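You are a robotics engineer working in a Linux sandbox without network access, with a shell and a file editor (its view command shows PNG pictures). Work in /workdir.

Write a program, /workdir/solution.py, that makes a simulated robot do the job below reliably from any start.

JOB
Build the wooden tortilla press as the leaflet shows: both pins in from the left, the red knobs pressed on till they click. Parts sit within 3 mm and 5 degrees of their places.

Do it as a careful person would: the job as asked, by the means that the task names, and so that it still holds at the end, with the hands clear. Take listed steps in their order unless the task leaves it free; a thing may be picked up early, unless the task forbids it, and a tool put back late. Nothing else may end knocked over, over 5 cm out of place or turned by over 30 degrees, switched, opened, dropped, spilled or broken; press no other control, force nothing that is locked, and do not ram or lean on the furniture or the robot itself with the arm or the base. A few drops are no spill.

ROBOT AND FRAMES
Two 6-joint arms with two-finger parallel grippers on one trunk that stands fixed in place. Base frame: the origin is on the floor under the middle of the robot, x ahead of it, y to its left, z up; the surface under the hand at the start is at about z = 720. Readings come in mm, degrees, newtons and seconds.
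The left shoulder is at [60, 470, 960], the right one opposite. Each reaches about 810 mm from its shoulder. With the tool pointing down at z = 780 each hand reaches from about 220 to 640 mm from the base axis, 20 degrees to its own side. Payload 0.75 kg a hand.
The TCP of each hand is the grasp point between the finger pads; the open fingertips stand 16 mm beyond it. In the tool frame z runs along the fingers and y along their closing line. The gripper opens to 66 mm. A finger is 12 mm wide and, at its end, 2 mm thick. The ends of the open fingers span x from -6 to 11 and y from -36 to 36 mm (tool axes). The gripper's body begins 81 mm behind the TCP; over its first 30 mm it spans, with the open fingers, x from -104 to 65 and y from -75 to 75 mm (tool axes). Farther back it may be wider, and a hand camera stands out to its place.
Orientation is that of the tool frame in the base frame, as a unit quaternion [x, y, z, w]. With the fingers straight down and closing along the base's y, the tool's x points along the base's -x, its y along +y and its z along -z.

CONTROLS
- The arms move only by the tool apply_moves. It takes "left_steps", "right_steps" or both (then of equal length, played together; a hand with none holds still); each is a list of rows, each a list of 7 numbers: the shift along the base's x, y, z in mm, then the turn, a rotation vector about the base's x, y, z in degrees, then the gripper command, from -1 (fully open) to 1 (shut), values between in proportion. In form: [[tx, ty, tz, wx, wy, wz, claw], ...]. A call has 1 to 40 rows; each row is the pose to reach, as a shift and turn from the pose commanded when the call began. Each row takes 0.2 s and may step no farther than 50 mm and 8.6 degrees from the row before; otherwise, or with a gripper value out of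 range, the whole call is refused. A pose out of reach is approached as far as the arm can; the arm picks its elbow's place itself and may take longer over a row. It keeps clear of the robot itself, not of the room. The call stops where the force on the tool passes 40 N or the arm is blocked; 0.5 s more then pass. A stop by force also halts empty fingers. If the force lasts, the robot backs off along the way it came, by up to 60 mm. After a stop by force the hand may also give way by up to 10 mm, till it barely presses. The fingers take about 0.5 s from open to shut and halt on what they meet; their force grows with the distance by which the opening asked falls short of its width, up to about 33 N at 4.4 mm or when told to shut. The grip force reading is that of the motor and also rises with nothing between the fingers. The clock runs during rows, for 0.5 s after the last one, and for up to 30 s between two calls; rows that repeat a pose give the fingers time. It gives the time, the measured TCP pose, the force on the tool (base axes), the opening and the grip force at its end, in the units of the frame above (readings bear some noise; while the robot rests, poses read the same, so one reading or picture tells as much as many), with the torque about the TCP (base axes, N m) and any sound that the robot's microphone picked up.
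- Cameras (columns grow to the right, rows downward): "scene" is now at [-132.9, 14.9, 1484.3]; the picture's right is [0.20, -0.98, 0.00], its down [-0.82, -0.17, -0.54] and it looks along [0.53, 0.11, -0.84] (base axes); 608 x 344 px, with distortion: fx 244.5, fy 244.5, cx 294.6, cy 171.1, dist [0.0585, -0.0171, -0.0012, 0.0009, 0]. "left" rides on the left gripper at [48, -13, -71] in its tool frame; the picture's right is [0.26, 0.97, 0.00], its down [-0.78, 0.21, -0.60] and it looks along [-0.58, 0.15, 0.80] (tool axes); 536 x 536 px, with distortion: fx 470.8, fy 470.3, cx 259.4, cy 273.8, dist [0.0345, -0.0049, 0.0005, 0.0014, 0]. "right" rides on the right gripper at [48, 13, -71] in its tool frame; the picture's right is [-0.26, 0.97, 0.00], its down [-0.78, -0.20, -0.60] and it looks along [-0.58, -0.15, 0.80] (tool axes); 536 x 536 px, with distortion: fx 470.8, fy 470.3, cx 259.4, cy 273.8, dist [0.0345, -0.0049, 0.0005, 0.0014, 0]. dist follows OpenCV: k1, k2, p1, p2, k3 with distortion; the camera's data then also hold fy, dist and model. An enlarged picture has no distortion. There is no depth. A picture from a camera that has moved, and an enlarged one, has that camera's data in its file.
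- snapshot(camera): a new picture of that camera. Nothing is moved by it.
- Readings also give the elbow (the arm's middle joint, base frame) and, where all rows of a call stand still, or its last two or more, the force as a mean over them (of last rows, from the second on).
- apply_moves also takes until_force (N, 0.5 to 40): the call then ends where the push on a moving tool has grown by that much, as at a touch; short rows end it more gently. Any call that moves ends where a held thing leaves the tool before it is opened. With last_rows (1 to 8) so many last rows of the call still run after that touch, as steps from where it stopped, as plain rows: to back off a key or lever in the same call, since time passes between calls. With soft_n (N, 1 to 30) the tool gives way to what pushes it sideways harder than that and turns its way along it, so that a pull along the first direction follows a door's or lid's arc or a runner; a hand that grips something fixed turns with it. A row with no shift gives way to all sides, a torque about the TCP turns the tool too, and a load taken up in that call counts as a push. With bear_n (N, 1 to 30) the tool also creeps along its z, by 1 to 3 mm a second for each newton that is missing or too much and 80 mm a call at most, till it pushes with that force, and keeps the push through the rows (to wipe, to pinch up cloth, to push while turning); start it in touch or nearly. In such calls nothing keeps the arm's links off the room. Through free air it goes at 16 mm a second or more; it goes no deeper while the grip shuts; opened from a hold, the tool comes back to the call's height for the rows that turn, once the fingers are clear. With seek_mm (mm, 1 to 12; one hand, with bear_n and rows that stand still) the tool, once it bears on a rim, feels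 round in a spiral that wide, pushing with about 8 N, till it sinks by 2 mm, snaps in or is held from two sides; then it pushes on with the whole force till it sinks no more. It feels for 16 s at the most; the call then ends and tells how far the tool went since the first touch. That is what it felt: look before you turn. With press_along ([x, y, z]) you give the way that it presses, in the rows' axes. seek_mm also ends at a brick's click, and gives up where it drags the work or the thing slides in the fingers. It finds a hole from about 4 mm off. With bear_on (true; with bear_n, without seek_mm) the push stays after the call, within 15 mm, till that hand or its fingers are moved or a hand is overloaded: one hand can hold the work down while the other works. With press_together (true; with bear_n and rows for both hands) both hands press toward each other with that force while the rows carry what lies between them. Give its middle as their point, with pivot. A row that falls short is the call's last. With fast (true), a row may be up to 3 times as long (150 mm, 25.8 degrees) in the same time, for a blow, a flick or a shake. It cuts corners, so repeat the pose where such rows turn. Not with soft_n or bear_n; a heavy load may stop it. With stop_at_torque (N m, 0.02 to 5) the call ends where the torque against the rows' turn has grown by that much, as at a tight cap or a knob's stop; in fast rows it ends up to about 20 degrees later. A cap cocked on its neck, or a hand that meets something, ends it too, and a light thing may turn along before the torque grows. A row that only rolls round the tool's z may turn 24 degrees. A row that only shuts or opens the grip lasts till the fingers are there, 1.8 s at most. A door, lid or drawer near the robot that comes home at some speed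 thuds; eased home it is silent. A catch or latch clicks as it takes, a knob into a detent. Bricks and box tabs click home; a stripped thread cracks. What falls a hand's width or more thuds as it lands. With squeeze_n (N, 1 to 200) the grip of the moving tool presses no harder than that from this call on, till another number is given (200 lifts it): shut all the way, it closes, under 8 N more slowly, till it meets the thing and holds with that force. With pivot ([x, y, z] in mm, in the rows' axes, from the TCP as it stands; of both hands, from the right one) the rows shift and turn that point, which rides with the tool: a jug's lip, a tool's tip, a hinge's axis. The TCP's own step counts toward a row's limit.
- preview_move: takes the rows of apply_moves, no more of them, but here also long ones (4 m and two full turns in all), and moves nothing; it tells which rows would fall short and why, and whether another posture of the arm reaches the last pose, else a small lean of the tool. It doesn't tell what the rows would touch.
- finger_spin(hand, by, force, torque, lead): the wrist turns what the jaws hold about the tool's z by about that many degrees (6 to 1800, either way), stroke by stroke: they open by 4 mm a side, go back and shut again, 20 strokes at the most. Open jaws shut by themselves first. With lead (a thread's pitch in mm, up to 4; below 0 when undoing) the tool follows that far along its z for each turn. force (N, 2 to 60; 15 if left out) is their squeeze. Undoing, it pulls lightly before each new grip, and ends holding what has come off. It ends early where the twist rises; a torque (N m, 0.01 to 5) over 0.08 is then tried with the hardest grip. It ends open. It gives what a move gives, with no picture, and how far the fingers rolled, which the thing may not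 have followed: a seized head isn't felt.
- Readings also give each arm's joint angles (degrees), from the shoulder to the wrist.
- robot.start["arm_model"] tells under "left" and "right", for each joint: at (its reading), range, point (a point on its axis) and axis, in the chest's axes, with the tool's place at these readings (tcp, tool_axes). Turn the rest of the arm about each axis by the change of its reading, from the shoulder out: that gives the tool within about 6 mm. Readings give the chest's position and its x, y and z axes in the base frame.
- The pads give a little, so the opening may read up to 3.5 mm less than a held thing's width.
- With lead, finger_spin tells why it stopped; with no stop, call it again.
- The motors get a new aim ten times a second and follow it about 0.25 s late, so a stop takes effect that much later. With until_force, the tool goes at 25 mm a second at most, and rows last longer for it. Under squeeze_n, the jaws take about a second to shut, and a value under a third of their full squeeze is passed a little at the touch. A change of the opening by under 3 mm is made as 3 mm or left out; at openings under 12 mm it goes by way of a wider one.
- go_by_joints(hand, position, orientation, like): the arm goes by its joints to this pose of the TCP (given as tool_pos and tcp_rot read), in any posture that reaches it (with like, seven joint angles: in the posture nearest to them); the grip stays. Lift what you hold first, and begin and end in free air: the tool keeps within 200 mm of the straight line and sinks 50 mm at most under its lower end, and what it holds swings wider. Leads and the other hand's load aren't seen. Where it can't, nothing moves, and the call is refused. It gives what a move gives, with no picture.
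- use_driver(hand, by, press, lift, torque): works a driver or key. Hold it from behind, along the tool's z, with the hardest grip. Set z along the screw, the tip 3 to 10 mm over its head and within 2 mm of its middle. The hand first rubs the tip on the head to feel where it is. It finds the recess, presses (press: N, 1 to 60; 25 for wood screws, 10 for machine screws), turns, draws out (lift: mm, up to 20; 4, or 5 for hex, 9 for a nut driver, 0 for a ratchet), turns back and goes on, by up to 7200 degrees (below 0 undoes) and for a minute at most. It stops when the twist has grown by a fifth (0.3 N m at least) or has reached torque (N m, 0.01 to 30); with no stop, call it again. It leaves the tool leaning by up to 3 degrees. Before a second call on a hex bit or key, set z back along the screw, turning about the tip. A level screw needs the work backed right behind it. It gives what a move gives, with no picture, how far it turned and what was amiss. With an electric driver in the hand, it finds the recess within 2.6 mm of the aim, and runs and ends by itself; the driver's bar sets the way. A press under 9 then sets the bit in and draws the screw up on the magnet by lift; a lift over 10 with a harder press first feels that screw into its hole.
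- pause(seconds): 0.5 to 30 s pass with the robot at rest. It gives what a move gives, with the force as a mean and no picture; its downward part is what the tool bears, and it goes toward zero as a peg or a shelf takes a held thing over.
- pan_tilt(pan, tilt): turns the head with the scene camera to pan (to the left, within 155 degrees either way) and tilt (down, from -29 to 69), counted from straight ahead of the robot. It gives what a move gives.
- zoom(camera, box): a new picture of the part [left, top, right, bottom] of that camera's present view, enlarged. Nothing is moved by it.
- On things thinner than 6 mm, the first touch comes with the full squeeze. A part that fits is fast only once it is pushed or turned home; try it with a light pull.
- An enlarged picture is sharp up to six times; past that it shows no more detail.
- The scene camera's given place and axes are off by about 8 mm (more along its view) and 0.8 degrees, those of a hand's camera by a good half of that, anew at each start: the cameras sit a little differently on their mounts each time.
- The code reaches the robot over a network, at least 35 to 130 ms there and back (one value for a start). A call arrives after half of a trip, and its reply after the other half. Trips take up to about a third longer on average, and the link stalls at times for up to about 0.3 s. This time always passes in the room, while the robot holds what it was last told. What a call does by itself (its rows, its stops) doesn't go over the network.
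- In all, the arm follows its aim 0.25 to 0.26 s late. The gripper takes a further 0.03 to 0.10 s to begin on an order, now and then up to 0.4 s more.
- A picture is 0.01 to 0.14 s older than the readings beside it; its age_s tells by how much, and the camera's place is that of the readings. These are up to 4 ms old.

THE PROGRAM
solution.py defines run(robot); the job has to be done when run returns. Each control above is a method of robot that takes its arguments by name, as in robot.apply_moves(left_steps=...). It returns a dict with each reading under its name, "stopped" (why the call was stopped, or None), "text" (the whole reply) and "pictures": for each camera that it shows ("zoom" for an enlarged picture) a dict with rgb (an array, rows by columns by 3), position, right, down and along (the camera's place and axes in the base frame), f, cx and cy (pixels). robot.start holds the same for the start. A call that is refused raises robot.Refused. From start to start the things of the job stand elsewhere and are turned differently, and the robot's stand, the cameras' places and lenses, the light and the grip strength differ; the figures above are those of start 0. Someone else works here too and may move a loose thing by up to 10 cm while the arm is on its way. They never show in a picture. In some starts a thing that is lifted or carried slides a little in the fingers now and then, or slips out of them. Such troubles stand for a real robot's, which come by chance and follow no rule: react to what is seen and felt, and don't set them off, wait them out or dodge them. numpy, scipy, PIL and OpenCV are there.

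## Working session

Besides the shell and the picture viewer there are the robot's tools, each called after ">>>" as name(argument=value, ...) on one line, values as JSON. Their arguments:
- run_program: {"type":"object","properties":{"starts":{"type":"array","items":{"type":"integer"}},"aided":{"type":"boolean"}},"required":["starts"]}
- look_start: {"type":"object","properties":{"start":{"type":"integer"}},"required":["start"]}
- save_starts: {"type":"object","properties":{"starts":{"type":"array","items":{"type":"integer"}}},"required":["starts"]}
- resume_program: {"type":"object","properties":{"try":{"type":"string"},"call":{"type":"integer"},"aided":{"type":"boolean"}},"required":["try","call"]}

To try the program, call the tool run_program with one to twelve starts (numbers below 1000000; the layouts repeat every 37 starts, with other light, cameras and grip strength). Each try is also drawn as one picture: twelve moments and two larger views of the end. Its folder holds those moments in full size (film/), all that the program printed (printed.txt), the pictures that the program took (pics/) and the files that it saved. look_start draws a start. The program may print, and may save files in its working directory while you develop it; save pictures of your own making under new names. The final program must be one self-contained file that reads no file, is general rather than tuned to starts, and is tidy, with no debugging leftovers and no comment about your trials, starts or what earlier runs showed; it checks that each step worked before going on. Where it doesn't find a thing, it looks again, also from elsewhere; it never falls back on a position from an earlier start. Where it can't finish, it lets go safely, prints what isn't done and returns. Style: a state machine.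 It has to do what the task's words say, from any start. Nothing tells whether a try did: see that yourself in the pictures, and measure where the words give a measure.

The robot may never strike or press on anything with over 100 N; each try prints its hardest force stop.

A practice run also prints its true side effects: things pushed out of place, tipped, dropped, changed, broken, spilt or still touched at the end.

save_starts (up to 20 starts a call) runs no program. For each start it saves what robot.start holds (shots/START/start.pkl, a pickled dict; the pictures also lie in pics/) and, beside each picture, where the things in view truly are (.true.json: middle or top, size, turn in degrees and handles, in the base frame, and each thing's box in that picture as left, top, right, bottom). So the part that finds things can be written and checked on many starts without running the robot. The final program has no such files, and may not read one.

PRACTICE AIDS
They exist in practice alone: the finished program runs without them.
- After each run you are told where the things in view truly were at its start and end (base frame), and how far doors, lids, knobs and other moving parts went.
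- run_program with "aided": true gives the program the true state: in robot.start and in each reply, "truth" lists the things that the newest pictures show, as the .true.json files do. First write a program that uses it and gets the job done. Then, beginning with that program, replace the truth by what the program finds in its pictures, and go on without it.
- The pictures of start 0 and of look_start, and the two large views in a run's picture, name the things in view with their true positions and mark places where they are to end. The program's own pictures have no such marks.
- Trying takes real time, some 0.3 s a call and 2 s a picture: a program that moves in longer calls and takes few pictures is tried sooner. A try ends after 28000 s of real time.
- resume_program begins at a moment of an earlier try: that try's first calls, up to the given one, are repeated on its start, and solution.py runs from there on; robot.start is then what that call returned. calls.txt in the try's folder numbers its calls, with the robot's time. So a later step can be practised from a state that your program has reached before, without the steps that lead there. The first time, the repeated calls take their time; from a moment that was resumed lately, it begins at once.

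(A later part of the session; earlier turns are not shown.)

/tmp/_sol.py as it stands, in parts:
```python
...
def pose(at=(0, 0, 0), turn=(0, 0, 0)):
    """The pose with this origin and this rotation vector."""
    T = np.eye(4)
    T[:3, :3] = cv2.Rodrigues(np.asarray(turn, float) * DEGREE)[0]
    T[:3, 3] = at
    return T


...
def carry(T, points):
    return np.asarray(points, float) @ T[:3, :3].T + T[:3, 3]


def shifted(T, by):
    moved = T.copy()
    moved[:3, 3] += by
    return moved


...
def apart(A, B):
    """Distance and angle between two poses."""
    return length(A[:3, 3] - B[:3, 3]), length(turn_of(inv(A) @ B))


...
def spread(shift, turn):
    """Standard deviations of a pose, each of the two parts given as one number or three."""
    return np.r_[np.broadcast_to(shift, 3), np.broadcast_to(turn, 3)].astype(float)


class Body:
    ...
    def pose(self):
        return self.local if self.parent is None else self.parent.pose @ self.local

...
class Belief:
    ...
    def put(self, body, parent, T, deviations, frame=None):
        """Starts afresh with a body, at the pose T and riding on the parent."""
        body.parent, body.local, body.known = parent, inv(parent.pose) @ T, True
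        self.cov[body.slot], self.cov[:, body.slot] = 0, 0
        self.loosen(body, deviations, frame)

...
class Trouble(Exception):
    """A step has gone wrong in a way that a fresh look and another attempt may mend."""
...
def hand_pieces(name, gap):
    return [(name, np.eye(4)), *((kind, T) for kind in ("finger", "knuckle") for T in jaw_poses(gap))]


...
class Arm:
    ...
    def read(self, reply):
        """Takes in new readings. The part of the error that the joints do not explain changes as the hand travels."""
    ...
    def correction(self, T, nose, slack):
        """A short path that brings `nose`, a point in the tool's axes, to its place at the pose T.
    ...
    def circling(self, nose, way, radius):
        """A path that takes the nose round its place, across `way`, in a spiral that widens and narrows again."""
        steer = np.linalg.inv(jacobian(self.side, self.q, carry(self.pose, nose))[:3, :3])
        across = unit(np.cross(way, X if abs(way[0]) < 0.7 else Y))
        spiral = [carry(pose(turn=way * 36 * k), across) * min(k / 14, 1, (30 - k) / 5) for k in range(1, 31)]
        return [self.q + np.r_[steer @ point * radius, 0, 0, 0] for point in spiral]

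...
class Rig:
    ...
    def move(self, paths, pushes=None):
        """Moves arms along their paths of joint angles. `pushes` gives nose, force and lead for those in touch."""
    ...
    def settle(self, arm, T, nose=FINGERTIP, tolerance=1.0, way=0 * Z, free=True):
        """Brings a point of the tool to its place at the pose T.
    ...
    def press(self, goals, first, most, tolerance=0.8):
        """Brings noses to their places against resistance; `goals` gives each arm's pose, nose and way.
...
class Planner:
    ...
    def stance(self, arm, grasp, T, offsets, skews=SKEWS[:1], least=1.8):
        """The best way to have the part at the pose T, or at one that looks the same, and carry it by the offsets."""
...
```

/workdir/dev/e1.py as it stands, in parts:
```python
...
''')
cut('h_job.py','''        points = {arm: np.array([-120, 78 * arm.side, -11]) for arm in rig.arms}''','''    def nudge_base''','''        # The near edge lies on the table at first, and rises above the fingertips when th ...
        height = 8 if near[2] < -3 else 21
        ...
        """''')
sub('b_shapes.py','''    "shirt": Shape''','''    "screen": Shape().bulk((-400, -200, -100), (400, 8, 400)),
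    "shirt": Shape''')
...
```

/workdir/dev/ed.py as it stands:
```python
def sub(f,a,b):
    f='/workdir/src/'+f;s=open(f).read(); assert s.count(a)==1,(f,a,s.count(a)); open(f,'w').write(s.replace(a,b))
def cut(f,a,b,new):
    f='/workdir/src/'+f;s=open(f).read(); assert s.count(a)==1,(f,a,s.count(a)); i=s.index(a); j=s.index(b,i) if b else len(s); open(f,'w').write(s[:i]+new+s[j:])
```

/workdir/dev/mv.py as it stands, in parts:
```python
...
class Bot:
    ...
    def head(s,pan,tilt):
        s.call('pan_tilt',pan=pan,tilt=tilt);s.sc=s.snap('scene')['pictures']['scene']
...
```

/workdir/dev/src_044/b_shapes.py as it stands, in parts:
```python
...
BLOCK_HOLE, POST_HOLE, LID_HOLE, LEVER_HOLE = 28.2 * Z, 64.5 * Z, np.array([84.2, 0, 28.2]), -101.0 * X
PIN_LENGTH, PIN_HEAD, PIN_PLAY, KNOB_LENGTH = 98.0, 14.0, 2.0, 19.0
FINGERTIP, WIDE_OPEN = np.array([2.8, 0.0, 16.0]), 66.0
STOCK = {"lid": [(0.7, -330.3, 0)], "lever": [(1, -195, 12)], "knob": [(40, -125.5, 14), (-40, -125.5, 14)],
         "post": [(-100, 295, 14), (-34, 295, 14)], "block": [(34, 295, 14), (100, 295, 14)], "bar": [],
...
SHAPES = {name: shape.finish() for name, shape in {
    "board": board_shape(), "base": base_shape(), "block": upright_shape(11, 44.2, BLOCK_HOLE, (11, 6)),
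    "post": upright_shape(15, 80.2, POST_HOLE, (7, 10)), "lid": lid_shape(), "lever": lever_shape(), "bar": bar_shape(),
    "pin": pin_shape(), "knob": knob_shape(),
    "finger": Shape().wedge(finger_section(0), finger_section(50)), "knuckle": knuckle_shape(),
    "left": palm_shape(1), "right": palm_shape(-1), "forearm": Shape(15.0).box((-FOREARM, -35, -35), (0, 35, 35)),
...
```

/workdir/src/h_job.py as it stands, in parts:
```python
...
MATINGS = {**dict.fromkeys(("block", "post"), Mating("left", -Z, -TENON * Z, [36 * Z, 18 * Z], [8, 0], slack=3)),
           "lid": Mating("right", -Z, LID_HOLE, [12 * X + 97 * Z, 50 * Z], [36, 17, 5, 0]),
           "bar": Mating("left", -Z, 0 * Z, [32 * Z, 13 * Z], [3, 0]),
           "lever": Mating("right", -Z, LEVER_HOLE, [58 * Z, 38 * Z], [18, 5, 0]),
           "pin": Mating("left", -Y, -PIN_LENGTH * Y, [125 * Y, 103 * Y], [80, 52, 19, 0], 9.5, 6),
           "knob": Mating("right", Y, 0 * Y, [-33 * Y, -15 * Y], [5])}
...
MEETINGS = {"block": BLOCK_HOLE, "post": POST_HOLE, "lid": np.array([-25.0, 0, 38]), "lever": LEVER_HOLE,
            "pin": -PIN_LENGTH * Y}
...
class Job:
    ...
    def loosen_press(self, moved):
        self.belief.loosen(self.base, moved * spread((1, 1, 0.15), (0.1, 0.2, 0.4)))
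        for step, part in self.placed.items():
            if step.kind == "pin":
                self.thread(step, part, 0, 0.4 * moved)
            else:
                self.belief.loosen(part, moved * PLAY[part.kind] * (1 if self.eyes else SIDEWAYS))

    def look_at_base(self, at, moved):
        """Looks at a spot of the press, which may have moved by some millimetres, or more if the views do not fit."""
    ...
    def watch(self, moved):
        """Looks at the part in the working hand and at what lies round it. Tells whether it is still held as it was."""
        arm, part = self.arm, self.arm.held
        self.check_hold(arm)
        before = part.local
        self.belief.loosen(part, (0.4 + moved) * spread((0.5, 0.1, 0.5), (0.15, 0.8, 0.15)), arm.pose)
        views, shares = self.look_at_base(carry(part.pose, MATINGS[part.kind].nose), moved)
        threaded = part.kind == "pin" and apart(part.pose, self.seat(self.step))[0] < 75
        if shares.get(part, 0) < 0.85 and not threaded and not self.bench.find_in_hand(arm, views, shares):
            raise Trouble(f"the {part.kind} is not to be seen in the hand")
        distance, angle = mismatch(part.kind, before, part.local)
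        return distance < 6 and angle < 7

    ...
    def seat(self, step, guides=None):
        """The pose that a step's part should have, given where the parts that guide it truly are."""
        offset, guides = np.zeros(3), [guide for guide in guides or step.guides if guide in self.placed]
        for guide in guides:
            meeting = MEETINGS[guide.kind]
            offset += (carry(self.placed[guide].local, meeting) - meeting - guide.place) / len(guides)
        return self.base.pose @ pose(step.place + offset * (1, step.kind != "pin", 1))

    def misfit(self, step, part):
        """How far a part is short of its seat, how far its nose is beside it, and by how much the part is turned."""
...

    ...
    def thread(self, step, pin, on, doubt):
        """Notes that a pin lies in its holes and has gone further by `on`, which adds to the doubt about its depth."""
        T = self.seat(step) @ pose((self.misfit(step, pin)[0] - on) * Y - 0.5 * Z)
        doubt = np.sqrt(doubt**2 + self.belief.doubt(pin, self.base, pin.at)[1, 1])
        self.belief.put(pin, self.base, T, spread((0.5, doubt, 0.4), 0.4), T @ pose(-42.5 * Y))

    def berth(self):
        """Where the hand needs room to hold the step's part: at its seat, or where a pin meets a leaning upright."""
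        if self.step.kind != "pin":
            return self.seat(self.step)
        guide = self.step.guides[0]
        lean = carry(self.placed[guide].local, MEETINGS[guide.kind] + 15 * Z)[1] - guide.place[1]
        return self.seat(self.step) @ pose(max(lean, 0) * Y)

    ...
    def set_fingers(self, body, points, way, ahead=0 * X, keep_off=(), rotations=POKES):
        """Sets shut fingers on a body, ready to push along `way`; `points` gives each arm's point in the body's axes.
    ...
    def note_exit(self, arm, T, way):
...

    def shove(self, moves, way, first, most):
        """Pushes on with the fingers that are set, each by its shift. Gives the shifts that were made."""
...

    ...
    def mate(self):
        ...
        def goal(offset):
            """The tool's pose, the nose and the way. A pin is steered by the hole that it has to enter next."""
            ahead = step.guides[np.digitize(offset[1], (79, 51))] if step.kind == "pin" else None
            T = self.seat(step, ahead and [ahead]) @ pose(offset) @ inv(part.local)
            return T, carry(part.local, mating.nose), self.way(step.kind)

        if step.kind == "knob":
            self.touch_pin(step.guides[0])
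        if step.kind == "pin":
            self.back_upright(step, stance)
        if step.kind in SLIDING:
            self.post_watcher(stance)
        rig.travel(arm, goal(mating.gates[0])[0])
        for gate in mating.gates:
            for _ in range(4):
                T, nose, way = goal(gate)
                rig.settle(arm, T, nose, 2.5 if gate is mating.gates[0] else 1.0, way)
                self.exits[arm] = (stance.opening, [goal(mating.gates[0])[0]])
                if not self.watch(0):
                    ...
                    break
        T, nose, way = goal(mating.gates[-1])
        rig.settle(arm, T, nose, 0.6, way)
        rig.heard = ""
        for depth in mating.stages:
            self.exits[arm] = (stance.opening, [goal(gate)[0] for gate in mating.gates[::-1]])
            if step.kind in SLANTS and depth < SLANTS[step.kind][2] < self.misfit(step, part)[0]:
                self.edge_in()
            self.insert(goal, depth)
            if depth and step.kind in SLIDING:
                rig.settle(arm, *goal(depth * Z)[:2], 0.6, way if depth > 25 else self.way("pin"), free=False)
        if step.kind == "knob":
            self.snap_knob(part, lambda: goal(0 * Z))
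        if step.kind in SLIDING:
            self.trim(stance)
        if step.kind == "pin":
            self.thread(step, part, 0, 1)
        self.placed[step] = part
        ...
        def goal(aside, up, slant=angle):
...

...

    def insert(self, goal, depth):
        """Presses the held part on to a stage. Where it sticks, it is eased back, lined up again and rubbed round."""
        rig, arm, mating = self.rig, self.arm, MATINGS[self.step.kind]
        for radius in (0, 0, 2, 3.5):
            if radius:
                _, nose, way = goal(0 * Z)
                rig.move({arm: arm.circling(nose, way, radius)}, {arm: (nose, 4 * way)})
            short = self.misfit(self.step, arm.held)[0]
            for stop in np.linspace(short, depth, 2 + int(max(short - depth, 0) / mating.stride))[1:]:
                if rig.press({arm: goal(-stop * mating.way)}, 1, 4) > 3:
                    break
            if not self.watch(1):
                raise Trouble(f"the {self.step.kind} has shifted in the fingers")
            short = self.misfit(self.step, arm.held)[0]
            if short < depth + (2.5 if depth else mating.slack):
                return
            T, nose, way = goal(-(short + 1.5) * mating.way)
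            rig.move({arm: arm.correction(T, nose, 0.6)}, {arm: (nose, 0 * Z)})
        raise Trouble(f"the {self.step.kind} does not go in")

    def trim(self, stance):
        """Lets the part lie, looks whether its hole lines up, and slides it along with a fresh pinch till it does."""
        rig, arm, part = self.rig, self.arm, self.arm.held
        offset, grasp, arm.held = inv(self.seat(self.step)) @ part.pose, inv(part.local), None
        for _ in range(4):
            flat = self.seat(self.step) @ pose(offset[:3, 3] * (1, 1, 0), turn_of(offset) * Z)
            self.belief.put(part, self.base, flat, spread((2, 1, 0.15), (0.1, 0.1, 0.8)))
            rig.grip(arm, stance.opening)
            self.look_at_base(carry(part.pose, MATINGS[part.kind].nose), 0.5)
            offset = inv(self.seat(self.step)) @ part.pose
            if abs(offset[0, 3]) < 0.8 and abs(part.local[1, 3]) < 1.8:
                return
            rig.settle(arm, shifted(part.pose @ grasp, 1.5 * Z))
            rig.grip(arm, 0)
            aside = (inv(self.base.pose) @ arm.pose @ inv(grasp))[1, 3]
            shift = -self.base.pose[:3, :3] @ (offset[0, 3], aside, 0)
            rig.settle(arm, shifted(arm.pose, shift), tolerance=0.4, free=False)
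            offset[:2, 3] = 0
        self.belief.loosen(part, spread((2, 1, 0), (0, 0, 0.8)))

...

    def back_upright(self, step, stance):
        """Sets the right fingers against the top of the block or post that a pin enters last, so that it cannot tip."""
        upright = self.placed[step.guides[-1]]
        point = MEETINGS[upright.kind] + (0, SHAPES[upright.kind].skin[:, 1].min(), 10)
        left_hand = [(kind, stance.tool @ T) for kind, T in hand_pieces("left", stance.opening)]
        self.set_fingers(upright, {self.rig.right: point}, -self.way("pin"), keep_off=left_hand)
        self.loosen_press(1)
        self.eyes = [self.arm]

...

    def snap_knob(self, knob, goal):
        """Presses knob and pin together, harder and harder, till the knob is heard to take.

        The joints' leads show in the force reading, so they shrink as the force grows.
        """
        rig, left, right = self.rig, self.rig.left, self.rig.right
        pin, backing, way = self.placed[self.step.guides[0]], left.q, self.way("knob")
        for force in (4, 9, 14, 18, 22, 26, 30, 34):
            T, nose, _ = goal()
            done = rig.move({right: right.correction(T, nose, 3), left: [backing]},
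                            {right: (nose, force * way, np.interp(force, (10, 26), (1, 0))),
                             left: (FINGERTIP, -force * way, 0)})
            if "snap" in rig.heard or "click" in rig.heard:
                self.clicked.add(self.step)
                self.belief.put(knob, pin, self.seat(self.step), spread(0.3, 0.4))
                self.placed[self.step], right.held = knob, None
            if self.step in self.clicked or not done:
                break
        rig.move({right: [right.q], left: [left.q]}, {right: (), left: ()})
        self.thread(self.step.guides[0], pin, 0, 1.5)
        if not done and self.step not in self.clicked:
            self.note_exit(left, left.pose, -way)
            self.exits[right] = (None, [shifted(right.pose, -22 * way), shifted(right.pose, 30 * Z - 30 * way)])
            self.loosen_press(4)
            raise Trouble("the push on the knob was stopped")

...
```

```bash
cd /workdir/dev; ls -l --time-style=full-iso ../runs/044_*/film.png | awk '{print $7,$9}' | sort | cut -c1-8,19-; cat > /tmp/e45d.py <<'E'
exec(open('/workdir/dev/ed.py').read())
cut('h_job.py','''        T = self.seat(step) @ pose((self.misfit(step, pin)[0] - on) * Y - 0.5 * Z)''','''    def berth''','''        short = self.misfit(step, pin)[0] - on
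        T = self.seat(step) @ pose(short * Y - 0.5 * Z)
        doubt = np.sqrt(doubt**2 + self.belief.doubt(pin, self.base, pin.at)[1, 1])
        deviations = spread((0.5, doubt, 0.4), 0.4 + max(short, 0) / 40)
        self.belief.put(pin, self.base, T, deviations, T @ pose(-(85 + short) / 2 * Y))

    def is_threaded(self, step, part):
        """Whether a part is a pin whose tip has passed the first upright and is well inside the next hole."""
        return step.kind == "pin" and self.misfit(step, part)[0] < {"block": 71, "post": 63}[step.guides[0].kind]

''')
sub('h_job.py','''        threaded = part.kind == "pin" and apart(part.pose, self.seat(self.step))[0] < 75
        if shares.get(part, 0) < 0.85 and not threaded and''','''        hidden = part.kind == "pin" and apart(part.pose, self.seat(self.step))[0] < 75
        if shares.get(part, 0) < 0.85 and not hidden and''')
sub('h_job.py','''            self.back_upright(step, stance)
''','''            self.back_upright(step, stance.tool, stance.opening)
''')
sub('h_job.py','''            self.insert(goal, depth)
''','''            if not self.insert(goal, depth):
                break
''')
cut('h_job.py','''    def insert(self''','''    def trim''','''    def insert(self, goal, depth):
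        """Presses the held part on to a stage. Where it sticks, it is eased back, lined up again and rubbed round.

        Gives False for a pin that is stuck deep. Drawing that back could take an upright along, so it is to be let go,
        which frees it in its holes, and pushed on with a fingertip.
        """
        rig, arm, mating = self.rig, self.arm, MATINGS[self.step.kind]
        trouble = "does not go in"
        for radius in (0, 0, 2, 3.5):
            if radius:
                _, nose, way = goal(0 * Z)
                rig.move({arm: arm.circling(nose, way, radius)}, {arm: (nose, 4 * way)})
            short = self.misfit(self.step, arm.held)[0]
            for stop in np.linspace(short, depth, 2 + int(max(short - depth, 0) / mating.stride))[1:]:
                if rig.press({arm: goal(-stop * mating.way)}, 1, 4) > 3:
                    break
            if not self.watch(1):
                trouble = "has shifted in the fingers"
                break
            short = self.misfit(self.step, arm.held)[0]
            if short < depth + (2.5 if depth else mating.slack):
                return True
            T, nose, way = goal(-(short + 1.5) * mating.way)
            rig.move({arm: arm.correction(T, nose, 0.6)}, {arm: (nose, 0 * Z)})
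        if not self.is_threaded(self.step, arm.held):
            raise Trouble(f"the {self.step.kind} {trouble}")
        return False

''')
cut('h_job.py','''    def back_upright(self''','''    def snap_knob''','''    def back_upright(self, step, left_pose, opening):
        """Sets the right fingers against the top of the block or post that a pin enters last, so that it cannot tip.

        They leave room for the left hand to come to a pose with its jaws this far open.
        """
        upright = self.placed[step.guides[-1]]
        point = MEETINGS[upright.kind] + (0, SHAPES[upright.kind].skin[:, 1].min(), 10)
        left_hand = [(kind, left_pose @ T) for kind, T in hand_pieces("left", opening)]
        self.set_fingers(upright, {self.rig.right: point}, -self.way("pin"), keep_off=left_hand)
        self.loosen_press(1)
        self.eyes = [self.rig.left]

    def touch_pin(self, step):
        """Sets the left fingers on a pin's head and pushes the pin home; they stay there."""
        pin, way, arm = self.placed[step], self.way("pin"), self.rig.left
        short = self.misfit(step, pin)[0]
        ahead = short * way * (short > PIN_THROUGH)
        self.set_fingers(pin, {arm: PIN_HEAD * Y}, way, ahead)
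        if ahead.any() and not self.rig.right.held:
            self.back_upright(step, shifted(arm.pose, ahead), 0)
        self.push_pin(step)

    def push_pin(self, step):
        """Pushes a pin home with the left fingers, which are on its head. Where it sticks, the head is rubbed round."""
        rig, pin, way, arm = self.rig, self.placed[step], self.way("pin"), self.rig.left
        radii, short = [3.5, 3, 2.5, 2], max(self.misfit(step, pin)[0], 0)
        for _ in range(8 + int(short / 8)):
            stroke = min(short + 1.2, MATINGS["pin"].stride) * way
            if short > PIN_THROUGH:
                aside = carry(pin.pose, PIN_HEAD * Y) - carry(arm.pose, FINGERTIP)
                stroke += (aside - (aside @ way) * way).clip(-2, 2)
            made = self.shove({arm: stroke}, way, 1.5, 5)[arm] @ way
            self.thread(step, pin, min(made, short), 1 + abs(made) / 3)
            self.look_at_base(pin.at, 1.5)
            before, short = short, self.misfit(step, pin)[0]
            if short < 1.3:
                return
            if short > max(before - 4, PIN_THROUGH):
                if not radii:
                    break
                self.rub_pin(step, radii.pop())
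                short = self.misfit(step, pin)[0]
        raise Trouble("the pin does not go home")

    def rub_pin(self, step, radius):
        """Takes the left fingers back to the middle of a pin's head, and rubs it round under a light push."""
        rig, pin, way, arm = self.rig, self.placed[step], self.way("pin"), self.rig.left
        start = carry(arm.pose, FINGERTIP)
        aside = carry(pin.pose, PIN_HEAD * Y) - start
        rig.settle(arm, shifted(arm.pose, aside - (aside @ way + 4) * way), way=way, free=False)
        rig.press({arm: (shifted(arm.pose, (start - carry(arm.pose, FINGERTIP)) @ way * way), FINGERTIP, way)}, 0, 1)
        rig.move({arm: arm.circling(FINGERTIP, way, radius)}, {arm: (FINGERTIP, 4 * way)})
        self.note_exit(arm, arm.pose, way)
        self.thread(step, pin, max((carry(arm.pose, FINGERTIP) - start) @ way, 0), 2)

''')
sub('b_shapes.py','''PIN_LENGTH, PIN_HEAD, PIN_PLAY, KNOB_LENGTH = 98.0, 14.0, 2.0, 19.0
''','''PIN_LENGTH, PIN_HEAD, PIN_PLAY, KNOB_LENGTH = 98.0, 14.0, 2.0, 19.0
PIN_THROUGH = 12.0  # a pin that is no farther than this from home has its full shaft in all three holes
''')
E
python3 /tmp/e45d.py; python3 undef.py | grep -v "unused local"; awk 'length>120' ../src/[a-y]*.py
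```

```text
00:00:00 ../runs/044_start38/film.png
00:00:00 ../runs/044_start40/film.png
00:00:00 ../runs/044_start46/film.png
00:00:00 ../runs/044_start48/film.png
00:00:00 ../runs/044_start50/film.png
00:00:00 ../runs/044_start55/film.png
00:00:00 ../runs/044_start67/film.png
00:00:00 ../runs/044_start68/film.png
00:00:00 ../runs/044_start69/film.png
00:00:00 ../runs/044_start70/film.png
00:00:00 ../runs/044_start73/film.png
00:00:00 ../runs/044_start95/film.png
longest line 120 lines 2859
```

```bash
cd /workdir; ls; ls dev | head -80; wc -l src/*; cat dev/fresh.sh dev/build.sh; cat dev/cfg.py; du -sh /workdir
```

```text
__pycache__
dev
mont.py
pics
runs
shots
solution.py
src
start0
t1.py
t2.py
t3.py
tab.py
a1.py
a2.py
ba.py
build.sh
cfg.py
crops.py
e1.py
e2.py
e3.py
e4.py
ed.py
f1.py
f2.pkl
f2.py
f3.pkl
f3.py
fake.py
final_044.py
fnd.py
fresh.sh
k1.py
kin.py
lg.py
meas.py
mv.py
off.py
p1.py
p2.py
pl1.py
pl2.py
pl3.py
pl4.py
plot.py
q1.py
q2.py
q3.py
relook.py
res.sh
ret.py
rp.py
s.sh
s12.py
s13.py
shape.py
show.sh
sol.py
src_033
src_035
src_037
src_040
src_043
src_044
stash.sh
t10.py
t_bar.py
t_col.py
t_conv.py
t_conv2.py
t_cred.py
t_creep.py
t_end.py
t_env.py
t_find.py
t_find2.py
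t_hand.py
t_inn.py
t_insp.py
t_lead.py
t_lever.py
t_lift.py
t_lp.py
t_mount.py
t_p2.py
t_p3.py
t_pick.py
t_pin.py
t_pinch.py
t_reg.py
t_ret.py
t_ret2.py
   150 src/a_geometry.py
   246 src/b_shapes.py
   373 src/c_vision.py
    87 src/d_search.py
   487 src/e_robot.py
   313 src/f_bench.py
   204 src/g_grasps.py
   999 src/h_job.py
    64 src/z_dev.py
  2923 total
#!/bin/bash
cd /workdir; echo "_CFG['stop'] = lambda s, name: s.attempts.get((s.state, s.step), 0) > 4 and name not in ('next_step','take_stock','return_base','true_up')" > dev/cfg.py; dev/build.sh dev/x4.py dev/cfg.py
#!/bin/bash
# build.sh extra.py : sections + harness + an experiment
cd /workdir; cat src/[a-y]_*.py src/z_dev.py "$@" > solution.py; python3 -m py_compile solution.py && wc -l solution.py
_CFG['stop'] = lambda s, name: s.attempts.get((s.state, s.step), 0) > 4 and name not in ('next_step','take_stock','return_base','true_up')
1.1G	/workdir
```

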